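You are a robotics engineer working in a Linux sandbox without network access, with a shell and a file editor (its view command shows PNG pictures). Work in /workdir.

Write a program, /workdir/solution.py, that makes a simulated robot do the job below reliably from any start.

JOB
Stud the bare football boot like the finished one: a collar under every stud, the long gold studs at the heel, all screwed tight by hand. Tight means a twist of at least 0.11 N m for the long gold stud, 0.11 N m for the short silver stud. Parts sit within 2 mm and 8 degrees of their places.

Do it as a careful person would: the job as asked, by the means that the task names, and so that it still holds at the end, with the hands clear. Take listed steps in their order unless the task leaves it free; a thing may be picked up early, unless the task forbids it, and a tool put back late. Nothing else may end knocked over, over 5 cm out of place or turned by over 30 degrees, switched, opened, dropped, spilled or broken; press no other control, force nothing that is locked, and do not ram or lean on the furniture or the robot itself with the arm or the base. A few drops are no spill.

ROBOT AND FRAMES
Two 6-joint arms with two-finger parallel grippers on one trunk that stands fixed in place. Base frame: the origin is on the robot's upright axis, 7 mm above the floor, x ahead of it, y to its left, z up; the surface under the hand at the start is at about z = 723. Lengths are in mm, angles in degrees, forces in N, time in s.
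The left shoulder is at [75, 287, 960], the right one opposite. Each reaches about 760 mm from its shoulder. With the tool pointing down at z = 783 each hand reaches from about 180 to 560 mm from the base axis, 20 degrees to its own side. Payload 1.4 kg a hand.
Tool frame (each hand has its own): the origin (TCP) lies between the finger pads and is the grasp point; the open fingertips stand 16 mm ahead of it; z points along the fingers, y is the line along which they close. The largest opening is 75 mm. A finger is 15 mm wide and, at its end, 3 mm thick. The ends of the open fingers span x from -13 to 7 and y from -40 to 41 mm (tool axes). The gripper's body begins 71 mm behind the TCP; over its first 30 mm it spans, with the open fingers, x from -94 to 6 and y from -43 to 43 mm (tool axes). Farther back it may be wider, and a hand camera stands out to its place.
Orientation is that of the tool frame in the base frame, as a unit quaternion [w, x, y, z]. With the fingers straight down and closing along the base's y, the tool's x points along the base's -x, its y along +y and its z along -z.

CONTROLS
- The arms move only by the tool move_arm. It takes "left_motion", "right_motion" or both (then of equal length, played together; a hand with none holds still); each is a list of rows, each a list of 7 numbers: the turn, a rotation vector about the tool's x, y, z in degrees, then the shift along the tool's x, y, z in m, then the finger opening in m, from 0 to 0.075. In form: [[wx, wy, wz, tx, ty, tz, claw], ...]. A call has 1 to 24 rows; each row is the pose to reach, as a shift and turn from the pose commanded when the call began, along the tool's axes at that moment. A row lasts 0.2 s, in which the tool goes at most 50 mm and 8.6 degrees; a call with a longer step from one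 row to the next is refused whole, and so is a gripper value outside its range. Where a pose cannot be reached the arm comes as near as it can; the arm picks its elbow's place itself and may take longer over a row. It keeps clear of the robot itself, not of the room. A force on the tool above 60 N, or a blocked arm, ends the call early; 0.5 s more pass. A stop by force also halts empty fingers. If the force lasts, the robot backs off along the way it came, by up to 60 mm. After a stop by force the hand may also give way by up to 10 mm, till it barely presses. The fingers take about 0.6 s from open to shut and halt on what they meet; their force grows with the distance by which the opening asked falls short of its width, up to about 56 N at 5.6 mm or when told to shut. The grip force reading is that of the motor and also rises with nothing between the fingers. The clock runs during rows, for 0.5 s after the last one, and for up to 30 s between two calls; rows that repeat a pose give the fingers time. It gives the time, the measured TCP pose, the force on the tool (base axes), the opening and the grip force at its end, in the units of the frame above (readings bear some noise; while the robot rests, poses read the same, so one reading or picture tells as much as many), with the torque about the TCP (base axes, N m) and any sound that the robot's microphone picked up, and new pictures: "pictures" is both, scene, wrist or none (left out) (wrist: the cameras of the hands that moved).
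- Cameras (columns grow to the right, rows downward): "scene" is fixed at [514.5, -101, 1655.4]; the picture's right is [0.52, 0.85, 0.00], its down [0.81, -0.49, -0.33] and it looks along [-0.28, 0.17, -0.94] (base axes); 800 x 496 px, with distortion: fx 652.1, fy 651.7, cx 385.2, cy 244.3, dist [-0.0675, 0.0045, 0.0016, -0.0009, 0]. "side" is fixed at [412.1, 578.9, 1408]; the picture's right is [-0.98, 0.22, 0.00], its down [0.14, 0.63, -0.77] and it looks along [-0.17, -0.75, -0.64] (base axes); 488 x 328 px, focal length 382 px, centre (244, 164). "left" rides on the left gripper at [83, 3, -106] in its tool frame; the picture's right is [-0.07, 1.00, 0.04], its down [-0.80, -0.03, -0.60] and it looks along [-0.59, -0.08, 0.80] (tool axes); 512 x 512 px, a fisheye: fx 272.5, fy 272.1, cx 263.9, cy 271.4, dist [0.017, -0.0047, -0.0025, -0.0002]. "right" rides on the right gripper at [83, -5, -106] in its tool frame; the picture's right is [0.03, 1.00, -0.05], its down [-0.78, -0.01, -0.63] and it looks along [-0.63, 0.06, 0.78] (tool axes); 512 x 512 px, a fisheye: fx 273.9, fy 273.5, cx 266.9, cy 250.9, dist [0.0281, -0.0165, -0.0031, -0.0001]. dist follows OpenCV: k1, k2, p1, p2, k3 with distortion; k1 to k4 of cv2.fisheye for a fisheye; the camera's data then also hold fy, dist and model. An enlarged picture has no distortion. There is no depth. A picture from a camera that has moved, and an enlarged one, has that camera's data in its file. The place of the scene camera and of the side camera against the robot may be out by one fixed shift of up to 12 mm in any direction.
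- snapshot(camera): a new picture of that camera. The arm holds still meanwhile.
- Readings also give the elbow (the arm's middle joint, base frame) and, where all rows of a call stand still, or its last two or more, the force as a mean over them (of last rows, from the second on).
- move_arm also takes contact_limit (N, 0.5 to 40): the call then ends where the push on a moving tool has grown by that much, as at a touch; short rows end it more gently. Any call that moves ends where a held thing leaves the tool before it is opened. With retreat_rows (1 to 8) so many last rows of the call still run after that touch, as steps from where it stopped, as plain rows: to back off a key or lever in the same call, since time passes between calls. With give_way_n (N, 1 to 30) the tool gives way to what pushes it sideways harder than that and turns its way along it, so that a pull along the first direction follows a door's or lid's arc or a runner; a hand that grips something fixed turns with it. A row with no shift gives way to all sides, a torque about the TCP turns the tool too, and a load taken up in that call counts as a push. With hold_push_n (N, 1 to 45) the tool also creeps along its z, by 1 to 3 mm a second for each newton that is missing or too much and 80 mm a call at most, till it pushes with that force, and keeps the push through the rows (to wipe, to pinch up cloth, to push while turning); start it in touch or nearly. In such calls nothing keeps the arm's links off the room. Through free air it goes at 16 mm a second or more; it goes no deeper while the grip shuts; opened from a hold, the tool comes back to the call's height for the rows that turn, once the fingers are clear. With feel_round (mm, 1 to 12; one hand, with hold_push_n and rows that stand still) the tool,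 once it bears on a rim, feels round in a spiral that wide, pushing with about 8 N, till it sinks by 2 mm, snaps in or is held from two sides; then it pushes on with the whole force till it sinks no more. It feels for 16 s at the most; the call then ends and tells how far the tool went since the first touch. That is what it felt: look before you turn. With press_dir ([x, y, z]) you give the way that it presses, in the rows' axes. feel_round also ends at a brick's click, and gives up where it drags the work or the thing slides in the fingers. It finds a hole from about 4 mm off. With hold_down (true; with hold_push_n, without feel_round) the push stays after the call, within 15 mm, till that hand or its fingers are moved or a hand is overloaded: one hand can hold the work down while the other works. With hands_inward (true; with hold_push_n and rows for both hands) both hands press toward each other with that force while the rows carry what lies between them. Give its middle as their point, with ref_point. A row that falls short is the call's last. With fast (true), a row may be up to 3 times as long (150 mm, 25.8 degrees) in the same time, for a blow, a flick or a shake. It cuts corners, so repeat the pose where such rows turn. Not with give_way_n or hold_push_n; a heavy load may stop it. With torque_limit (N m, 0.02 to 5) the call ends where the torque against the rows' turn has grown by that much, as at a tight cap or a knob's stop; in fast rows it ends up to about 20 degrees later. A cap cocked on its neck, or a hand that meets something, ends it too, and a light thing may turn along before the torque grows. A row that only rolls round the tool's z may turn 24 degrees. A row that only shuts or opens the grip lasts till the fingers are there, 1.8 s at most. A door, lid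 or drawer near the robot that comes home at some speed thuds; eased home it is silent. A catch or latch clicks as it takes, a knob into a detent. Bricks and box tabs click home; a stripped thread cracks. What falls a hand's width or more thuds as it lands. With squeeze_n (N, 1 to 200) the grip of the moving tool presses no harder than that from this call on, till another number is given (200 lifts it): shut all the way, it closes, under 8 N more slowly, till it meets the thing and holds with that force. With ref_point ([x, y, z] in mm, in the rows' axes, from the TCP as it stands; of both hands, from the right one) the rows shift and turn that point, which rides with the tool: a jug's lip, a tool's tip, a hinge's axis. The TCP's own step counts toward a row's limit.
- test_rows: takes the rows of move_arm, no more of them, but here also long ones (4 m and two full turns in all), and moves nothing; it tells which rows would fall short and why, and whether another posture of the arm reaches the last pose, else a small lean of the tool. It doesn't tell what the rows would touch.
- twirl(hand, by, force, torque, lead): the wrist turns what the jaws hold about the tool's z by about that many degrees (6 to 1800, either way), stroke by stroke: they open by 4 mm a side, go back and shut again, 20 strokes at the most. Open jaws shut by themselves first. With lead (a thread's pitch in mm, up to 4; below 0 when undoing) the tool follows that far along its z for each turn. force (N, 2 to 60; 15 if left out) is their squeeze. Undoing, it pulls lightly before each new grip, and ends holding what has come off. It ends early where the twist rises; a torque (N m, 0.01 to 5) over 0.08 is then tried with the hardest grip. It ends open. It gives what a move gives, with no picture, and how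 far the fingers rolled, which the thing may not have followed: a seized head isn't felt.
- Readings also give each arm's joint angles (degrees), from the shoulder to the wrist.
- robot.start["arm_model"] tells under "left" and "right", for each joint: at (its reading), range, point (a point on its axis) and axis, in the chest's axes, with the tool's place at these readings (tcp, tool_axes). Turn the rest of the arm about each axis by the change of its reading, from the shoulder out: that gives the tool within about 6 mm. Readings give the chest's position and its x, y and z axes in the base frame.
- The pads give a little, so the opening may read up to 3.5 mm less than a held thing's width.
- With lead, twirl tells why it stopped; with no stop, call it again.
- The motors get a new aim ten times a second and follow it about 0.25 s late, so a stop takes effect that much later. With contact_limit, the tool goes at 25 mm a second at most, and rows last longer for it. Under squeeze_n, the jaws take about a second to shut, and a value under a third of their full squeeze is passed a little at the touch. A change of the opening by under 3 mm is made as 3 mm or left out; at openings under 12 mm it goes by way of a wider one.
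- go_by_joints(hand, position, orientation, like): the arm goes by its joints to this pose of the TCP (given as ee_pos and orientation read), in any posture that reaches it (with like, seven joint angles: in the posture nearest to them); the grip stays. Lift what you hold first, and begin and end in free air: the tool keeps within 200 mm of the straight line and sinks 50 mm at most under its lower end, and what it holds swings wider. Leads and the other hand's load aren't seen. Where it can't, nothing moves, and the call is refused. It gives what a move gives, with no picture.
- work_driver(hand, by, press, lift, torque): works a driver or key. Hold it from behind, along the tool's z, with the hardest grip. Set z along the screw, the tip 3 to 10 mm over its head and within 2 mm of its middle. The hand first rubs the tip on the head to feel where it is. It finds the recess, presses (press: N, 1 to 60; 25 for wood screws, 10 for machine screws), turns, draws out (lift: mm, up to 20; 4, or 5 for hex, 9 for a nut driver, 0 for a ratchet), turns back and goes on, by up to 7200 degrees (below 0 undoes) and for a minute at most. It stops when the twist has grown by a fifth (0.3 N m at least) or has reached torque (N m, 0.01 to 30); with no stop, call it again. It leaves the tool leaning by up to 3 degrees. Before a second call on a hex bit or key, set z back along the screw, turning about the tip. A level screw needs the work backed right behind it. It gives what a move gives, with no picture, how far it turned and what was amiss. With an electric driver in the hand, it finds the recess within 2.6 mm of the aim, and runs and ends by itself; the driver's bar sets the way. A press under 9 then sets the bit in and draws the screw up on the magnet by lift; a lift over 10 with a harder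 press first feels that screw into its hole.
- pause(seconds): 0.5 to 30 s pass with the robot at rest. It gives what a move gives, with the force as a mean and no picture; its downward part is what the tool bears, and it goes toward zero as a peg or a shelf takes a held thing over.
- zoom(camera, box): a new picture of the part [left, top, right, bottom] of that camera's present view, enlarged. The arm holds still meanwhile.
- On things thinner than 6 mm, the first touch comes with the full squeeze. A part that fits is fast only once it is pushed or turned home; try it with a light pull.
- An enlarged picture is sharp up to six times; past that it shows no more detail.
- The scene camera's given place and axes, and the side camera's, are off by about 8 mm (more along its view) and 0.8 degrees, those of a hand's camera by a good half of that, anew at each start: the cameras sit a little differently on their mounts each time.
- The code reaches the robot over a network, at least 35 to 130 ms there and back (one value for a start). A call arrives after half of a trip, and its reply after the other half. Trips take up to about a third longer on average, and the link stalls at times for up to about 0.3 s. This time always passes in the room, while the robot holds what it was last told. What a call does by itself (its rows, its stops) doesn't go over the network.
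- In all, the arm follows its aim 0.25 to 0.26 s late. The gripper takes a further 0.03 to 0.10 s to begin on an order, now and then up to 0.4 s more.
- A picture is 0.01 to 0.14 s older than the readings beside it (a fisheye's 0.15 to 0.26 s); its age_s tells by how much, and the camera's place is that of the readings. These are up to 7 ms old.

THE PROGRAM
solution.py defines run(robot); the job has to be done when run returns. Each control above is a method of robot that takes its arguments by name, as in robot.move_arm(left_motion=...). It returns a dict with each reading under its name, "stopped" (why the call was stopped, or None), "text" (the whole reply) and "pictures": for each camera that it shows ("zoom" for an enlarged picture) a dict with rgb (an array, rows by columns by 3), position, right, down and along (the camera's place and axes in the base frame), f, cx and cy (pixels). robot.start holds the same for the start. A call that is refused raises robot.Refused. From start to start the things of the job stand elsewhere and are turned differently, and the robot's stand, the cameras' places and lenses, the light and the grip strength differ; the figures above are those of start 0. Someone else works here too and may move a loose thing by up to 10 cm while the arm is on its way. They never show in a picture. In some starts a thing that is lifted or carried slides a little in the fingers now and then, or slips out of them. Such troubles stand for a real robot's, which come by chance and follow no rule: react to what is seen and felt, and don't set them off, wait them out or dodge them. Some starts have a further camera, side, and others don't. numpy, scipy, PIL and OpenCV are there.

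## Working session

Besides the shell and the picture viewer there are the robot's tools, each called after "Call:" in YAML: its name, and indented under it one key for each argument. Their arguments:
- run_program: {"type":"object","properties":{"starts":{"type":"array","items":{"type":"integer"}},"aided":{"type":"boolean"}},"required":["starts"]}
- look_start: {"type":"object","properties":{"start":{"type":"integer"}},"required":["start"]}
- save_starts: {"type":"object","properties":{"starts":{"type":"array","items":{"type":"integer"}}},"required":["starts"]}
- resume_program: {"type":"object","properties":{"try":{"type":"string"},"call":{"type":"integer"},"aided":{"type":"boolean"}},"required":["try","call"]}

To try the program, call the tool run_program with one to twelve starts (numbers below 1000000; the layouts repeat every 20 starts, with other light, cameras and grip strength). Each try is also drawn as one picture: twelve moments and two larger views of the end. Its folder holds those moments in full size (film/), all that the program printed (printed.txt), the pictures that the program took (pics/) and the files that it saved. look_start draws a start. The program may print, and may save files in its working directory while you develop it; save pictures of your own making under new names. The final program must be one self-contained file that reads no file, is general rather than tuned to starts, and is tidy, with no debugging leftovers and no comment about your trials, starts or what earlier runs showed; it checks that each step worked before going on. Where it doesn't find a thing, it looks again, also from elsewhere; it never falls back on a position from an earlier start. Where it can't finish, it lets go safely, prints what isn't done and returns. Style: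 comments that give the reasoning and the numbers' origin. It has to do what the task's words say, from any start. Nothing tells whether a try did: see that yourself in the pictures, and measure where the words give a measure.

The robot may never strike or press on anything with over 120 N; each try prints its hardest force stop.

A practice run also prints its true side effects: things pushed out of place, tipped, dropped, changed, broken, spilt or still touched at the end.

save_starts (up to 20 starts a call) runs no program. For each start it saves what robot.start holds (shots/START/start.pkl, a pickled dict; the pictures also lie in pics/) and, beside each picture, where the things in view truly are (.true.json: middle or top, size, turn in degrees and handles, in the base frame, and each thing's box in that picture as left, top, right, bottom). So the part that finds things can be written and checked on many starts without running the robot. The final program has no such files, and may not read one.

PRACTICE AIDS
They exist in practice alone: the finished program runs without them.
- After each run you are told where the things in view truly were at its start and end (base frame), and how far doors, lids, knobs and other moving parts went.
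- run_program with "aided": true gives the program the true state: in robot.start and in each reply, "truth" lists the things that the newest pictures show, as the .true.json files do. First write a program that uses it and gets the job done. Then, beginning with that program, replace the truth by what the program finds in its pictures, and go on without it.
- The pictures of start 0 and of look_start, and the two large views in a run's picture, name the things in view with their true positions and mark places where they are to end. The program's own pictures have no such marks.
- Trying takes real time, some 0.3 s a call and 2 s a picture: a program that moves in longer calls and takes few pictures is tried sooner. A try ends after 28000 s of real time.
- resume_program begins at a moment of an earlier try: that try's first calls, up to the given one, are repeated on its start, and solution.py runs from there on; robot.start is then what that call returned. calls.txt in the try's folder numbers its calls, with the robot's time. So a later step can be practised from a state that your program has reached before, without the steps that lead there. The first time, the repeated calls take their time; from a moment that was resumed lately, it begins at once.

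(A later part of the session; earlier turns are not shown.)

View /tmp/m0.png

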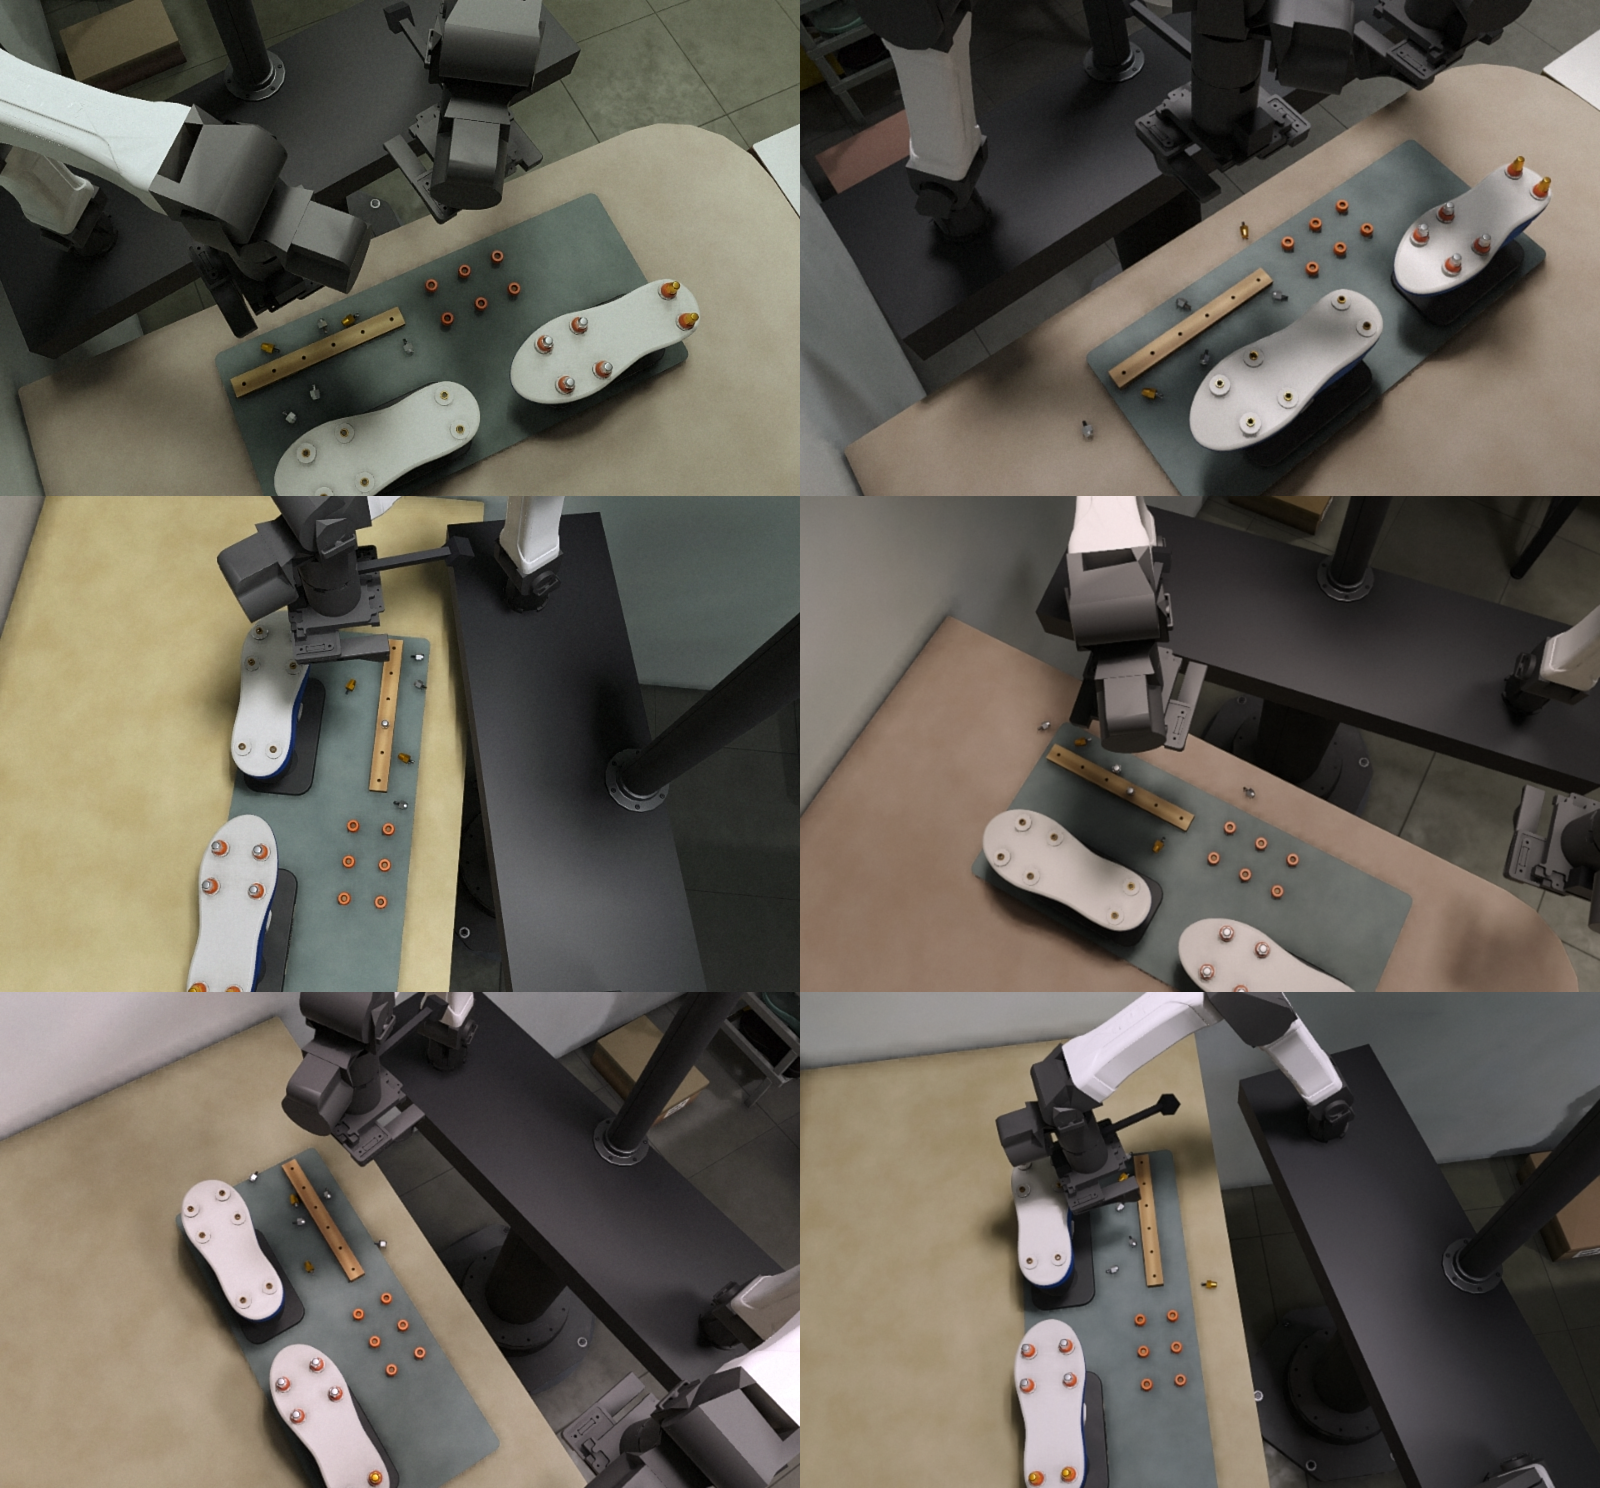

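View /tmp/m6.png

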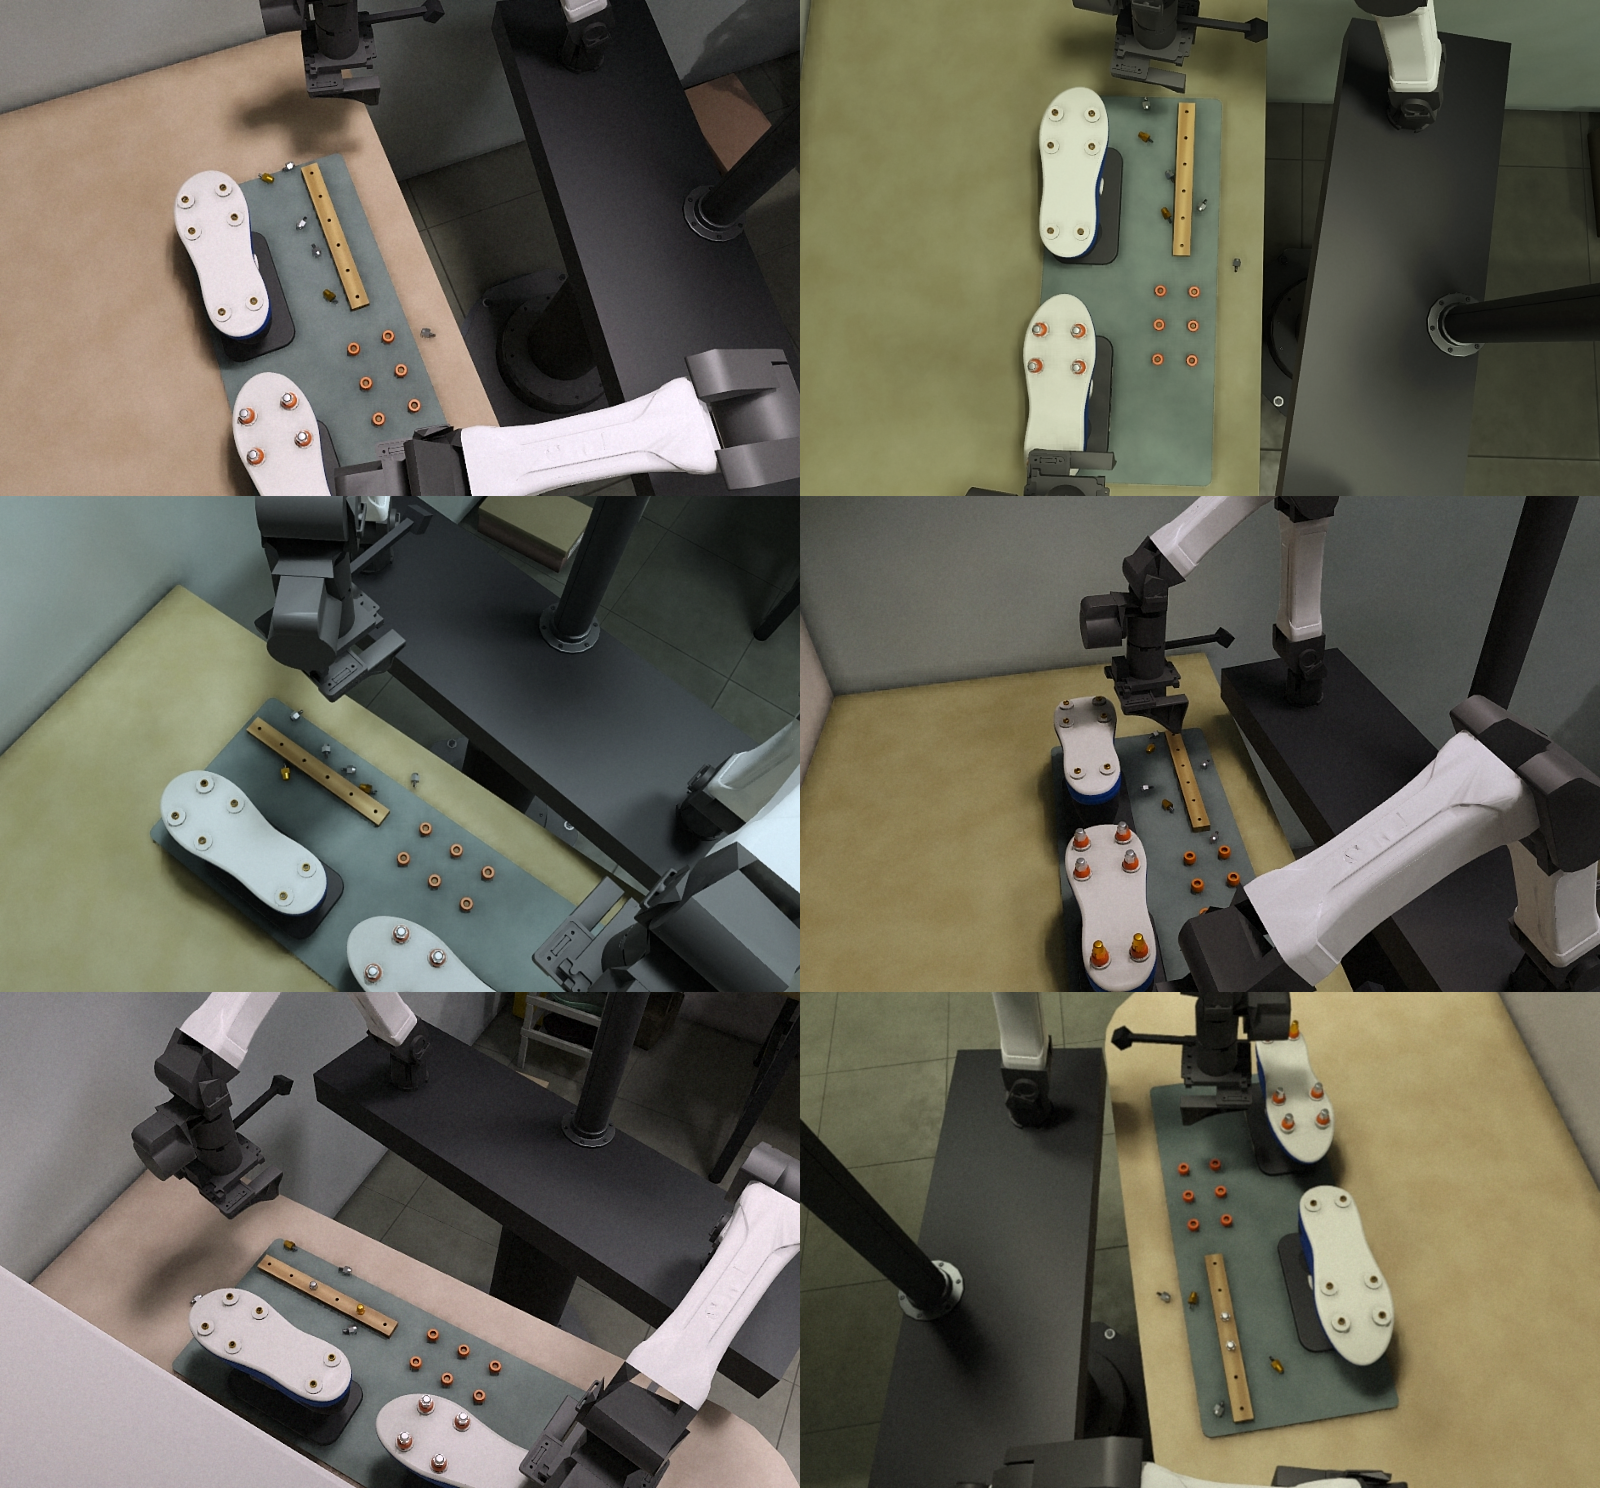

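View /tmp/m12.png

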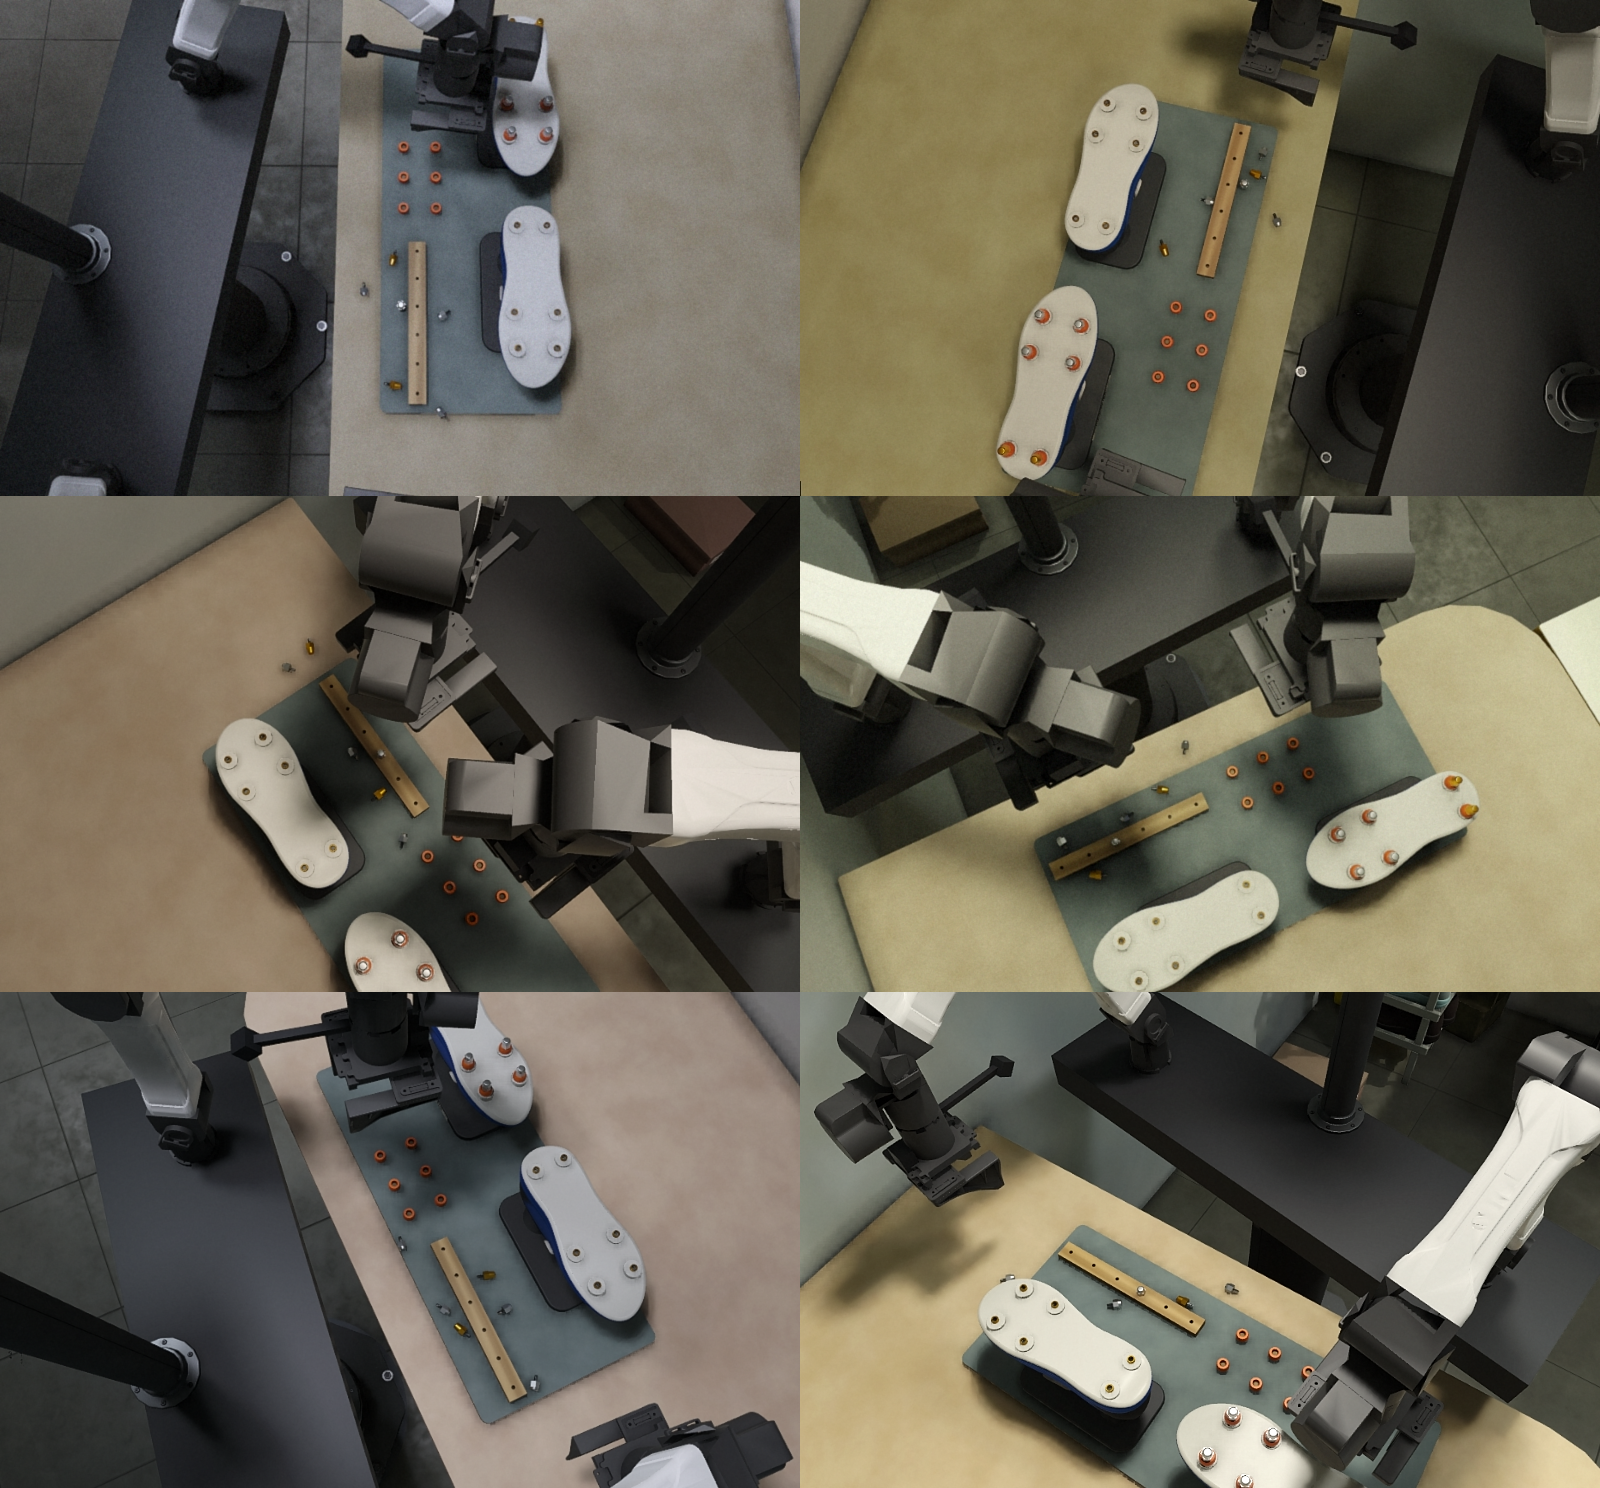

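```bash
cd /workdir
cat > /tmp/b.py <<'E'
import pickle, numpy as np
from scipy.spatial.transform import Rotation as R
for s in range(20):
    d=pickle.load(open(f'/workdir/shots/{s}/start.pkl','rb'))
    print(s,d['left_ee_pos'],d['right_ee_pos'],list(d['pictures']), d['pictures']['scene']['position'], d['pictures']['scene']['f'], d['chest position'], d['arm_model']['right']['point'][0])
    for h in ('left','right'):
        q=d[h+'_orientation'];Rm=R.from_quat(q[1:]+q[:1]).as_matrix();p=d['pictures'][h]
        print('    ',h,np.round(Rm.T@(p['position']-d[h+'_ee_pos']),1),np.round(Rm.T@p['along'],3),np.round(Rm.T@p['right'],3),p['f'])
E
python3 /tmp/b.py
cat > solution.py <<'E'
import numpy as np, pickle
from scipy.spatial.transform import Rotation as Rot
def rot(q): return Rot.from_quat([q[1],q[2],q[3],q[0]]).as_matrix()
DOWN=np.diag([-1.,1,-1])
def run(robot):
    st=robot.start
    print(st.get('truth'))
    def go(h,p,R,g=0.075,pics=None):
        nonlocal st
        p0=np.array(st[h+'_ee_pos']);R0=rot(st[h+'_orientation'])
        t=R0.T@(np.array(p)-p0); w=Rot.from_matrix(R0.T@R).as_rotvec(degrees=True)
        n=int(max(np.linalg.norm(t)/35,np.linalg.norm(w)/7))+2
        rows=[list(w*k/n)+list(t*k/n/1000)+[g] for k in range(1,n+1)]
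        rows+= [rows[-1]]*2
        kw={h+'_motion':rows}
        if pics: kw['pictures']=pics
        st=robot.move_arm(**kw)
        print('go',h,p,'->',st[h+'_ee_pos'],np.round(Rot.from_matrix(R.T@rot(st[h+'_orientation'])).as_rotvec(degrees=True),2),st[h+'_contact_force'],st['stopped'],st[h+'_joint angles'])
    T=st['truth']
    boot=[t for t in T if t['name'].startswith('bare')][0]
    r=robot.zoom(camera='scene',box=[500,270,720,410]); print(r['text']); print({k:v for k,v in r['pictures']['zoom'].items() if k!='rgb'}, r['pictures']['zoom']['rgb'].shape, r.get('truth'))
    go('right',[500,-20,930],DOWN,0.02,'wrist')
    print(st['text'])
    r=robot.zoom(camera='right',box=[186,170,346,330]); print(r['text']); print({k:v for k,v in r['pictures']['zoom'].items() if k!='rgb'}, r['pictures']['zoom']['rgb'].shape)
    r=robot.zoom(camera='right',box=[226,210,306,290])
    go('left',[520,170,960],DOWN,0.0,'wrist')
    r=robot.zoom(camera='left',box=[186,170,346,330])
    go('left',[380,170,960],DOWN,0.03)
    go('left',[360,150,790],DOWN,0.03,'wrist')
    r=robot.zoom(camera='left',box=[166,130,366,330])
    go('right',[330,-70,930],DOWN,0.03)
    go('right',[310,-70,780],DOWN,0.03,'both')
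    r=robot.zoom(camera='right',box=[166,130,366,330])
    r=robot.snapshot(camera='side')
E
```

```text
0 [254.8, 102.4, 1027.6] [254.3, -106.9, 1027.9] ['scene', 'right', 'left', 'side'] [ 514.5 -101.  1655.4] 652.1 [0.1, -0.0, 960.0] [60.0, -300.0, -40.9]
     left [  83.7    2.4 -106.2] [-0.594 -0.075  0.801] [-0.072  0.997  0.039] 272.5
     right [  83.8   -6.2 -106.3] [-0.627  0.059  0.777] [ 0.032  0.998 -0.051] 273.9
1 [297.2, 155.4, 1026.1] [261.2, -78.9, 1025.4] ['scene', 'right', 'left', 'side'] [ 625.2 -346.5 1560.6] 676.1 [-0.0, 0.1, 960.0] [60.0, -300.0, -40.9]
     left [  85.4    2.8 -103.5] [-0.607 -0.119  0.786] [-0.102  0.992  0.071] 267.8
     right [  79.3   -3.3 -103.3] [-0.548  0.033  0.836] [0.098 0.995 0.025] 262.5
2 [306.2, 300.0, 1026.3] [283.7, -176.4, 1030.1] ['scene', 'right', 'left', 'side'] [ 287.7  190.  1724.1] 649.8 [0.1, 0.0, 959.8] [60.0, -300.0, -40.9]
     left [  88.6    1.6 -107.2] [-0.668 -0.01   0.744] [-0.033  0.999 -0.017] 268.6
     right [  80.6   -6.3 -105.1] [-0.642  0.058  0.765] [ 0.049  0.998 -0.035] 274.6
3 [305.8, 300.2, 1026.9] [284.6, -175.4, 1030.5] ['scene', 'right', 'left', 'side'] [ 577.7   -6.6 1751.5] 662.8 [-0.1, 0.0, 959.8] [60.0, -300.0, -40.9]
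     left [  84.5   10.4 -107.5] [-0.632 -0.033  0.774] [-0.105  0.993 -0.044] 246.4
     right [  79.9   -9.2 -104.1] [-0.591 -0.01   0.807] [-0.003  1.     0.011] 275.9
4 [306.5, 301.4, 1020.3] [273.9, -187.4, 1024.0] ['scene', 'right', 'left', 'side'] [ 558.6  159.7 1738.6] 643.3 [-0.0, 0.0, 960.0] [60.0, -300.0, -40.9]
     left [  77.3   12.4 -102.5] [-0.648 -0.123  0.752] [-0.199  0.98  -0.01 ] 251.8
     right [  79.3   -5.2 -103.5] [-0.622  0.004  0.783] [0.031 0.999 0.019] 257.4
5 [396.5, 299.6, 883.9] [397.2, -298.7, 885.0] ['scene', 'right', 'left', 'side'] [ 455.5  215.  1764.9] 649.8 [-0.1, 0.1, 959.9] [60.0, -300.0, -40.9]
     left [  80.8   11.2 -106.4] [-0.594 -0.064  0.802] [-0.091  0.996  0.012] 248.0
     right [  78.7  -10.6 -105.2] [-0.646 -0.003  0.763] [0.11  0.989 0.097] 280.6
6 [396.4, 299.2, 883.8] [396.5, -305.7, 883.5] ['scene', 'right', 'left', 'side'] [ 488.1  314.2 1703.5] 662.8 [-0.2, 0.2, 960.0] [60.0, -300.0, -40.9]
     left [  83.1   11.6 -107.7] [-0.588 -0.057  0.807] [-0.013  0.998  0.061] 263.4
     right [  82.1   -5.3 -102.3] [-0.581  0.107  0.807] [0.195 0.981 0.011] 270.4
7 [390.9, 301.1, 888.9] [396.6, -305.1, 883.4] ['scene', 'right', 'left', 'side'] [ 301.5   87.8 1767.6] 636.9 [-0.0, -0.0, 960.1] [60.0, -300.0, -40.9]
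     left [  83.5    7.1 -106.3] [-0.624 -0.019  0.781] [-0.099  0.994 -0.056] 260.7
     right [  87.9   -3.4 -104.5] [-0.67   0.046  0.741] [ 0.013  0.999 -0.05 ] 256.6
8 [305.6, 300.6, 1028.0] [246.1, -119.3, 1031.7] ['scene', 'right', 'left', 'side'] [ 498.3  202.2 1661.3] 649.8 [0.1, -0.2, 959.9] [60.0, -300.0, -40.9]
     left [  82.3    6.3 -105.1] [-0.668 -0.07   0.741] [-0.096  0.995  0.008] 257.8
     right [  78.   -14.7 -105.6] [-0.674  0.055  0.736] [0.159 0.985 0.073] 277.3
9 [397.1, 300.4, 883.9] [302.0, -300.4, 882.7] ['scene', 'right', 'left', 'side'] [ 541.3  537.3 1525.2] 662.8 [-0.1, -0.1, 959.9] [60.0, -300.0, -40.9]
     left [  90.6    4.8 -107.2] [-0.652 -0.092  0.753] [-0.178  0.984 -0.033] 266.3
     right [  77.   -13.5 -103.4] [-0.653  0.02   0.757] [0.086 0.995 0.048] 253.3
10 [397.9, 303.1, 884.5] [397.0, -305.1, 884.3] ['scene', 'right', 'left', 'side'] [ 717.4  292.3 1646.7] 662.8 [-0.1, 0.0, 960.0] [60.0, -300.0, -40.9]
     left [  81.    5. -103.] [-0.646 -0.     0.763] [-0.059  0.997 -0.05 ] 274.1
     right [  78.9  -10.  -102.4] [-0.57   0.022  0.821] [0.112 0.993 0.05 ] 287.4
11 [305.5, 303.5, 882.6] [397.5, -304.6, 884.3] ['scene', 'right', 'left', 'side'] [ 307.6 -323.1 1673.5] 636.9 [0.1, 0.1, 960.0] [60.0, -300.0, -40.9]
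     left [  84.3    1.2 -106.5] [-0.673 -0.061  0.737] [-0.098  0.995 -0.006] 250.5
     right [  86.3   -4.7 -101.7] [-0.545  0.042  0.838] [ 0.04   0.999 -0.024] 272.7
12 [397.5, 301.8, 884.1] [396.8, -299.5, 883.7] ['scene', 'right', 'left', 'side'] [ 430.7 -112.9 1738.4] 636.9 [0.1, 0.0, 960.1] [60.0, -300.0, -40.9]
     left [  76.7    2.9 -101.6] [-0.54  -0.058  0.84 ] [-0.093  0.996  0.009] 263.8
     right [  83.4   -8.  -101.9] [-0.576  0.077  0.814] [ 0.069  0.997 -0.045] 254.6
13 [397.6, 300.8, 883.5] [396.7, -300.8, 883.6] ['scene', 'right', 'left', 'side'] [ 369.1  151.6 1686.7] 644.3 [-0.0, -0.0, 960.0] [60.0, -300.0, -40.9]
     left [  84.1    9.8 -108.3] [-0.542 -0.062  0.838] [-0.025  0.998  0.057] 280.8
     right [  85.4  -10.  -103.8] [-0.588  0.087  0.804] [0.154 0.988 0.006] 257.5
14 [257.4, 83.7, 1024.0] [246.0, -114.7, 1023.2] ['scene', 'right', 'left', 'side'] [ 466.    81.9 1664.3] 656.2 [0.1, 0.1, 960.0] [60.0, -300.0, -40.9]
     left [  82.7    4.8 -103.1] [-0.612 -0.057  0.789] [-0.107  0.994 -0.011] 282.9
     right [  80.6   -7.  -101.9] [-0.598 -0.004  0.802] [-0.016  1.    -0.007] 273.0
15 [286.7, 167.0, 1029.3] [255.3, -100.3, 1028.0] ['scene', 'right', 'left', 'side'] [ 486.8  -42.6 1673.5] 600.3 [0.0, 0.0, 960.1] [60.0, -300.0, -40.9]
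     left [  85.4    3.7 -106.6] [-0.664 -0.065  0.745] [-0.146  0.988 -0.045] 263.1
     right [  81.1   -7.6 -101.9] [-0.544  0.06   0.837] [0.138 0.99  0.018] 262.1
16 [270.3, 195.6, 1033.1] [396.1, -297.1, 883.7] ['scene', 'right', 'left', 'side'] [ 213.4 -214.1 1719.4] 669.4 [0.0, 0.2, 960.1] [60.0, -300.0, -40.9]
     left [  85.1    1.5 -102.2] [-0.667 -0.02   0.745] [-0.031  1.    -0.001] 278.4
     right [  81.7  -13.1 -104.4] [-0.664  0.113  0.739] [ 0.102  0.993 -0.06 ] 251.1
17 [305.5, 304.3, 882.7] [397.2, -304.2, 884.2] ['scene', 'right', 'left', 'side'] [ 608.7  331.7 1593.7] 643.3 [-0.1, -0.1, 959.9] [60.0, -300.0, -40.9]
     left [  81.    12.4 -104. ] [-0.651 -0.114  0.751] [-0.191  0.981 -0.017] 256.8
     right [  82.9   -3.5 -102.3] [-0.654  0.082  0.752] [0.144 0.989 0.018] 277.0
18 [306.9, 300.3, 1026.9] [248.7, -108.7, 1030.1] ['scene', 'right', 'left', 'side'] [ 356.8  295.  1729.9] 676.1 [0.2, 0.0, 960.0] [60.0, -300.0, -40.9]
     left [  82.5    5.8 -105.4] [-0.638 -0.087  0.765] [-0.081  0.996  0.046] 285.0
     right [  85.4   -3.4 -107.2] [-0.635  0.094  0.767] [0.185 0.982 0.032] 273.6
19 [395.9, 302.8, 885.5] [397.0, -301.4, 884.1] ['scene', 'right', 'left', 'side'] [ 493.    18.5 1746.8] 682.9 [-0.1, 0.1, 960.0] [60.0, -300.0, -40.9]
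     left [  83.3    9.5 -104.6] [-0.607 -0.04   0.794] [-0.089  0.996 -0.018] 279.9
     right [  79.   -12.6 -106.4] [-0.594  0.119  0.795] [0.205 0.979 0.007] 253.0
```

Call:
run_program:
  starts: [0]
  aided: true

```text
start 0: the program ran to its end; ended at 11 s after 13 calls; force stops 0; side effects: none; picture: runs/002_start0/film.png
truly, at the start (base frame, mm): stud collar middle [343.0, 180.0, 742.0], turned -97.0 degrees; stud collar middle [336.0, 126.0, 742.0], turned -97.0 degrees; stud collar middle [329.0, 72.0, 742.0], turned -97.0 degrees; stud collar middle [397.0, 173.0, 742.0], turned -97.0 degrees; stud collar middle [390.0, 119.0, 742.0], turned -97.0 degrees; stud collar middle [383.0, 66.0, 742.0], turned -97.0 degrees; long gold stud middle [311.0, -54.0, 738.0], turned 3.0 degrees; long gold stud middle [288.0, -174.0, 738.0], turned -48.0 degrees; short silver stud middle [387.0, -4.0, 738.0], turned 84.0 degrees; short silver stud middle [300.0, -93.0, 738.0], turned -96.0 degrees; short silver stud middle [374.0, -149.0, 738.0], turned 73.0 degrees; short silver stud middle [386.0, -196.0, 738.0], turned 112.0 degrees; bare football boot middle [488.0, -111.0, 810.0], turned -97.0 degrees; boot work board middle [433.0, 44.0, 734.0], turned -97.0 degrees; finished football boot middle [527.0, 197.0, 821.0], turned -97.0 degrees
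truly, at the end (base frame, mm): stud collar middle [343.0, 180.0, 742.0], turned -97.0 degrees; stud collar middle [336.0, 126.0, 742.0], turned -97.0 degrees; stud collar middle [329.0, 72.0, 742.0], turned -97.0 degrees; stud collar middle [397.0, 173.0, 742.0], turned -97.0 degrees; stud collar middle [390.0, 119.0, 742.0], turned -97.0 degrees; stud collar middle [383.0, 66.0, 742.0], turned -97.0 degrees; long gold stud middle [311.0, -54.0, 738.0], turned 3.0 degrees; long gold stud middle [288.0, -174.0, 738.0], turned -48.0 degrees; short silver stud middle [387.0, -4.0, 738.0], turned 84.0 degrees; short silver stud middle [300.0, -93.0, 738.0], turned -96.0 degrees; short silver stud middle [374.0, -149.0, 738.0], turned 73.0 degrees; short silver stud middle [386.0, -196.0, 738.0], turned 112.0 degrees; boot work board middle [433.0, 44.0, 734.0], turned -97.0 degrees; finished football boot middle [527.0, 197.0, 821.0], turned -97.0 degrees; bare football boot middle [488.0, -111.0, 810.0], turned -97.0 degrees
0, 'foot_top_z': [732.0, 744.0]}, {'name': 'bare football boot', 'centre': [488.0, -111.0, 810.0], 'size': [260.0, 108.0, 157.0], 'yaw': -97.0, 'tilt': 0, 'foot_top_z': [732.0, 889.0]}, {'name': 'boot work board', 'centre': [433.0, 44.0, 734.0], 'size': [631.0, 286.0, 22.0], 'yaw': -97.0, 'tilt': 0, 'foot_top_z': [723.0, 745.0]}, {'name': 'finished football boot', 'centre': [527.0, 197.0, 821.0], 'size': [260.0, 108.0, 179.0], 'yaw': -97.0, 'tilt': 0, 'foot_top_z': [732.0, 911.0]}]
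go right [500, -20, 930] -> [383.3, -58.7, 974.9] [-0.11 -1.72  0.34] [-9.3, -3.8, -5.6] None [33.6, 39.1, 0.0, 53.0, 86.5, 90.9, 33.9]
time: 1.6
left_ee_pos: [254.9, 102.5, 1027.6]
left_orientation: [0.005, 0.004, 1.0, 0.002]
left_contact_force: [0.3, -0.4, -0.7]
left_moment: [-0.02, -0.04, -0.01]
left_grip_width: 75.0
left_grip_force: 0.1
left_joint angles: [39.9, 8.9, 0.0, 83.9, 86.8, 90.6, 39.4]
left_elbow: [107.0, 260.8, 1221.0]
right_ee_pos: [383.3, -58.7, 974.9]
right_orientation: [0.015, 0.003, 1.0, 0.001]
right_contact_force: [-9.3, -3.8, -5.6]
right_moment: [-0.01, -0.06, -0.06]
right_grip_width: 20.4
right_grip_force: 0.0
right_joint angles: [33.6, 39.1, 0.0, 53.0, 86.5, 90.9, 33.9]
right_elbow: [215.1, -196.9, 1165.1]
right hand out of reach, approached as far as the arm can: row 5 (row 5: joint 4 at its end (1 is at the shoulder); short by 8.0 mm and 0.0 degrees)
right joints allow a turn about the tool's z of: [80.0, -10.0]
chest position: [0.1, -0.0, 960.0]
chest axes: [[1.0, 0.0, 0.0], [0.0, 1.0, 0.0], [0.0, 0.0, 1.0]]
3.02 times; it has an f, cx and cy of its own
{'position': array([ 296.2,  -64.7, 1079. ]), 'right': array([-0.0298,  0.9982,  0.0519]), 'down': array([ 0.7618, -0.0109,  0.6476]), 'along': array([ 0.6471,  0.0589, -0.7602]), 'f': 827.8, 'cx': 258.8, 'cy': 258.8, 'age_s': 0.214} (512, 512, 3)
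go left [520, 170, 960] -> [402.7, 140.3, 989.5] [-0.11 -1.49 -0.57] [-10.0, 3.2, -5.7] None [22.6, 33.5, 0.0, 58.7, 86.5, 90.6, 23.2]
go left [380, 170, 960] -> [380.2, 170.4, 955.5] [-0.69  2.06  0.8 ] [7.9, -3.6, 3.1] None [19.7, 27.9, 0.0, 75.6, 78.6, 90.0, 18.9]
go left [360, 150, 790] -> [368.3, 149.0, 801.8] [ 0.8  -1.95  0.34] [1.4, 0.4, 2.2] None [23.2, 32.8, 0.0, 104.2, 40.8, 90.0, 23.0]
go right [330, -70, 930] -> [332.7, -74.7, 923.1] [ 1.26  1.15 -0.46] [7.9, 4.2, 0.7] None [35.7, 28.3, 0.0, 82.2, 71.1, 90.5, 35.2]
go right [310, -70, 780] -> [315.3, -63.4, 791.5] [-1.26 -1.6   0.11] [2.9, 0.5, 1.9] None [38.3, 33.9, 0.0, 105.2, 38.8, 90.0, 38.4]
```

```bash
cd /workdir; ls -R runs | head -80; cat runs/002_start0/calls.txt | cut -c1-300; grep -n "times" -A1 runs/002_start0/printed.txt | cut -c1-400; cat runs/002_start0/pics/*zoom.json | head -c 1500
```

```text
runs:
002_start0

runs/002_start0:
calls.txt
film
film.png
pics
printed.txt
solution.py

runs/002_start0/film:
00_0s.png
01_0s.png
02_5s.png
03_5s.png
04_5s.png
05_5s.png
06_11s.png
07_11s.png
08_11s.png
09_11s.png
10_11s.png
11_11s.png

runs/002_start0/pics:
000_left.json
000_left.png
000_right.json
000_right.png
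000_scene.json
000_scene.png
000_side.json
000_side.png
001_zoom.json
001_zoom.png
002_right.json
002_right.png
003_zoom.json
003_zoom.png
004_zoom.json
004_zoom.png
005_left.json
005_left.png
006_zoom.json
006_zoom.png
009_left.json
009_left.png
010_zoom.json
010_zoom.png
012_right.json
012_right.png
012_scene.json
012_scene.png
013_zoom.json
013_zoom.png
014_side.json
014_side.png
1 0.1 s zoom
2 1.6 s move_arm
3 1.7 s zoom
4 1.7 s zoom
5 3.5 s move_arm
6 3.5 s zoom
7 5.1 s move_arm
8 7.2 s move_arm
9 7.3 s zoom
10 9.0 s move_arm
11 11.2 s move_arm
12 11.2 s zoom
13 11.3 s snapshot
2:3.48 times; it has an f, cx and cy of its own
3-{'position': array([ 514.5, -101. , 1655.4]), 'right': array([0.5195, 0.8545, 0.    ]), 'down': array([ 0.8073, -0.4908, -0.3277]), 'along': array([-0.28  ,  0.1703, -0.9448]), 'f': 2268.4, 'cx': -396.6, 'cy': -89.7, 'age_s': 0.096} (499, 800, 3) [{'name': 'stud collar', 'centre': [343.0, 180.0, 742.0], 'size': [18.0, 18.0, 9.0], 'yaw': -97.0, 'tilt': 0, 'foot_top_z': [738.0, 747.0]}, {'name': '
--
26:3.02 times; it has an f, cx and cy of its own
27-{'position': array([ 296.2,  -64.7, 1079. ]), 'right': array([-0.0298,  0.9982,  0.0519]), 'down': array([ 0.7618, -0.0109,  0.6476]), 'along': array([ 0.6471,  0.0589, -0.7602]), 'f': 827.8, 'cx': 258.8, 'cy': 258.8, 'age_s': 0.214} (512, 512, 3)
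{"position": [514.5, -101.0, 1655.4], "right": [0.5195, 0.8545, 0.0], "down": [0.8073, -0.4908, -0.3277], "along": [-0.28, 0.1703, -0.9448], "f": 2268.4, "cx": -396.6, "cy": -89.7, "age_s": 0.096}{"position": [296.2, -64.7, 1079.0], "right": [-0.0298, 0.9982, 0.0519], "down": [0.7618, -0.0109, 0.6476], "along": [0.6471, 0.0589, -0.7602], "f": 827.8, "cx": 258.8, "cy": 258.8, "age_s": 0.214}{"position": [296.3, -64.8, 1079.6], "right": [-0.0304, 0.9982, 0.0513], "down": [0.7624, -0.01, 0.6471], "along": [0.6465, 0.0587, -0.7607], "f": 1727.8, "cx": 261.7, "cy": 261.7, "age_s": 0.198}{"position": [316.2, 142.1, 1093.7], "right": [0.0635, 0.9973, -0.0367], "down": [0.7863, -0.0273, 0.6173], "along": [0.6146, -0.0681, -0.7859], "f": 808.7, "cx": 248.5, "cy": 327.5, "age_s": 0.181}{"position": [281.0, 153.3, 904.7], "right": [0.0773, 0.9957, -0.0517], "down": [0.7788, -0.0278, 0.6267], "along": [0.6224, -0.0888, -0.7776], "f": 605.5, "cx": 249.7, "cy": 368.1, "age_s": 0.185}{"position": [228.6, -71.7, 895.3], "right": [-0.0309, 0.9968, 0.0734], "down": [0.7612, -0.0242, 0.6479], "along": [0.6477, 0.0759, -0.7581], "f": 628.3, "cx": 258.2, "cy": 313.3, "age_s": 0.183}
```

View /workdir/runs/002_start0/film.png

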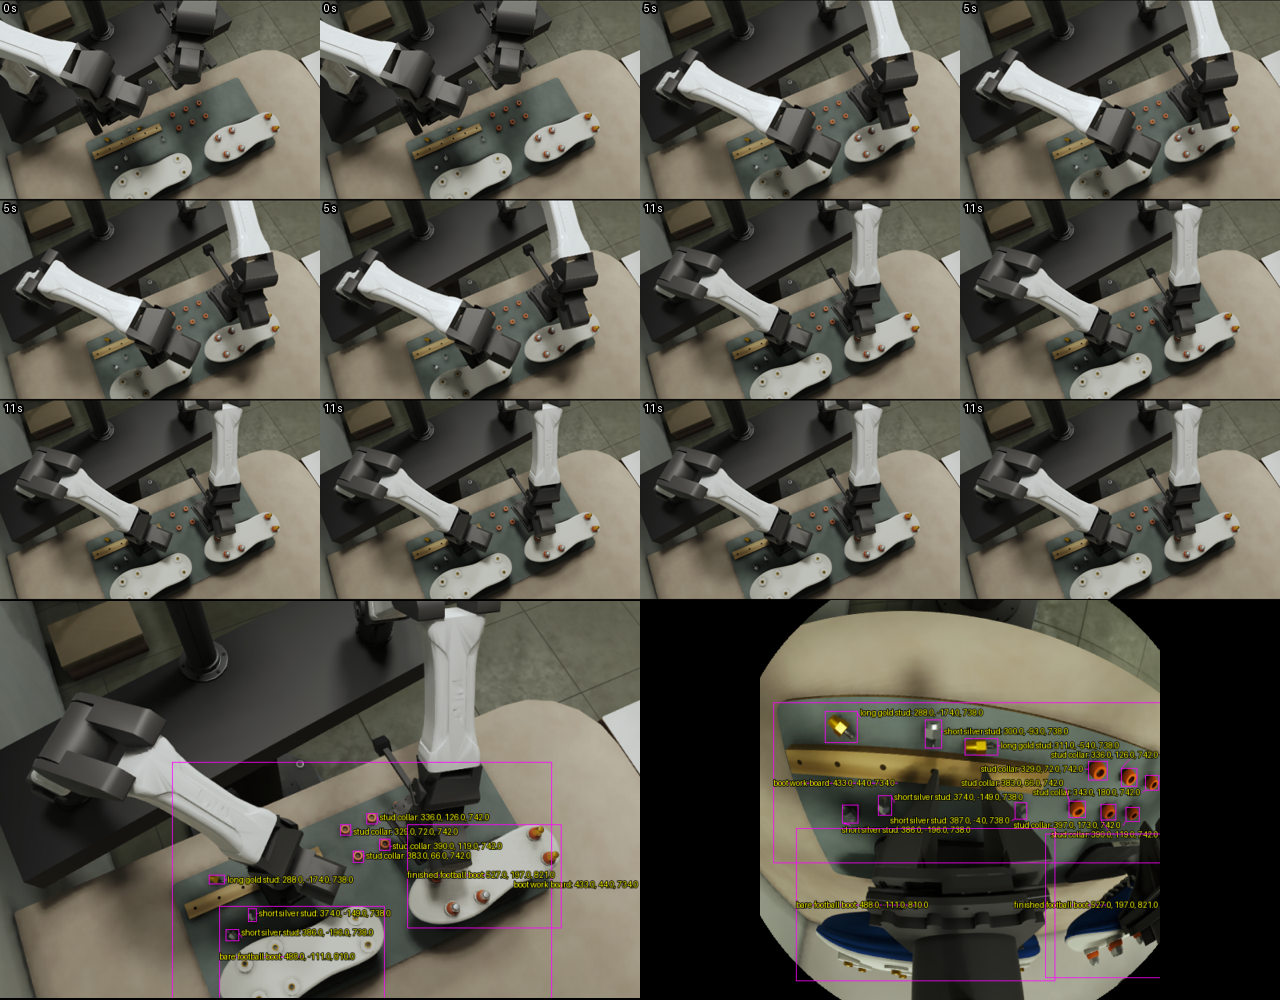

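```bash
cd /workdir && mkdir -p dev && cat > dev/mont.py <<'E'
#!/usr/bin/env python3
import sys
from PIL import Image, ImageDraw
def mont(files,out,cols=3,size=512):
    ims=[Image.open(f).convert('RGB') for f in files]
    rows=(len(ims)+cols-1)//cols
    M=Image.new('RGB',(cols*size,rows*size))
    for i,(f,im) in enumerate(zip(files,ims)):
        s=size/max(im.size); im=im.resize((int(im.size[0]*s),int(im.size[1]*s)),Image.LANCZOS)
        ImageDraw.Draw(im).text((3,3),'/'.join(f.split('/')[-3:]).replace('/pics',''),fill=(255,255,0))
        M.paste(im,((i%cols)*size,(i//cols)*size))
    M.save(out)
if __name__=='__main__':
    mont(sys.argv[3:],'/tmp/m.png',int(sys.argv[1]),int(sys.argv[2]))
E
chmod +x dev/mont.py; P=runs/002_start0/pics; dev/mont.py 3 512 $P/001_zoom.png $P/002_right.png $P/003_zoom.png $P/004_zoom.png $P/006_zoom.png $P/009_left.png $P/010_zoom.png $P/012_right.png $P/013_zoom.png
```

```text
(no output)
```

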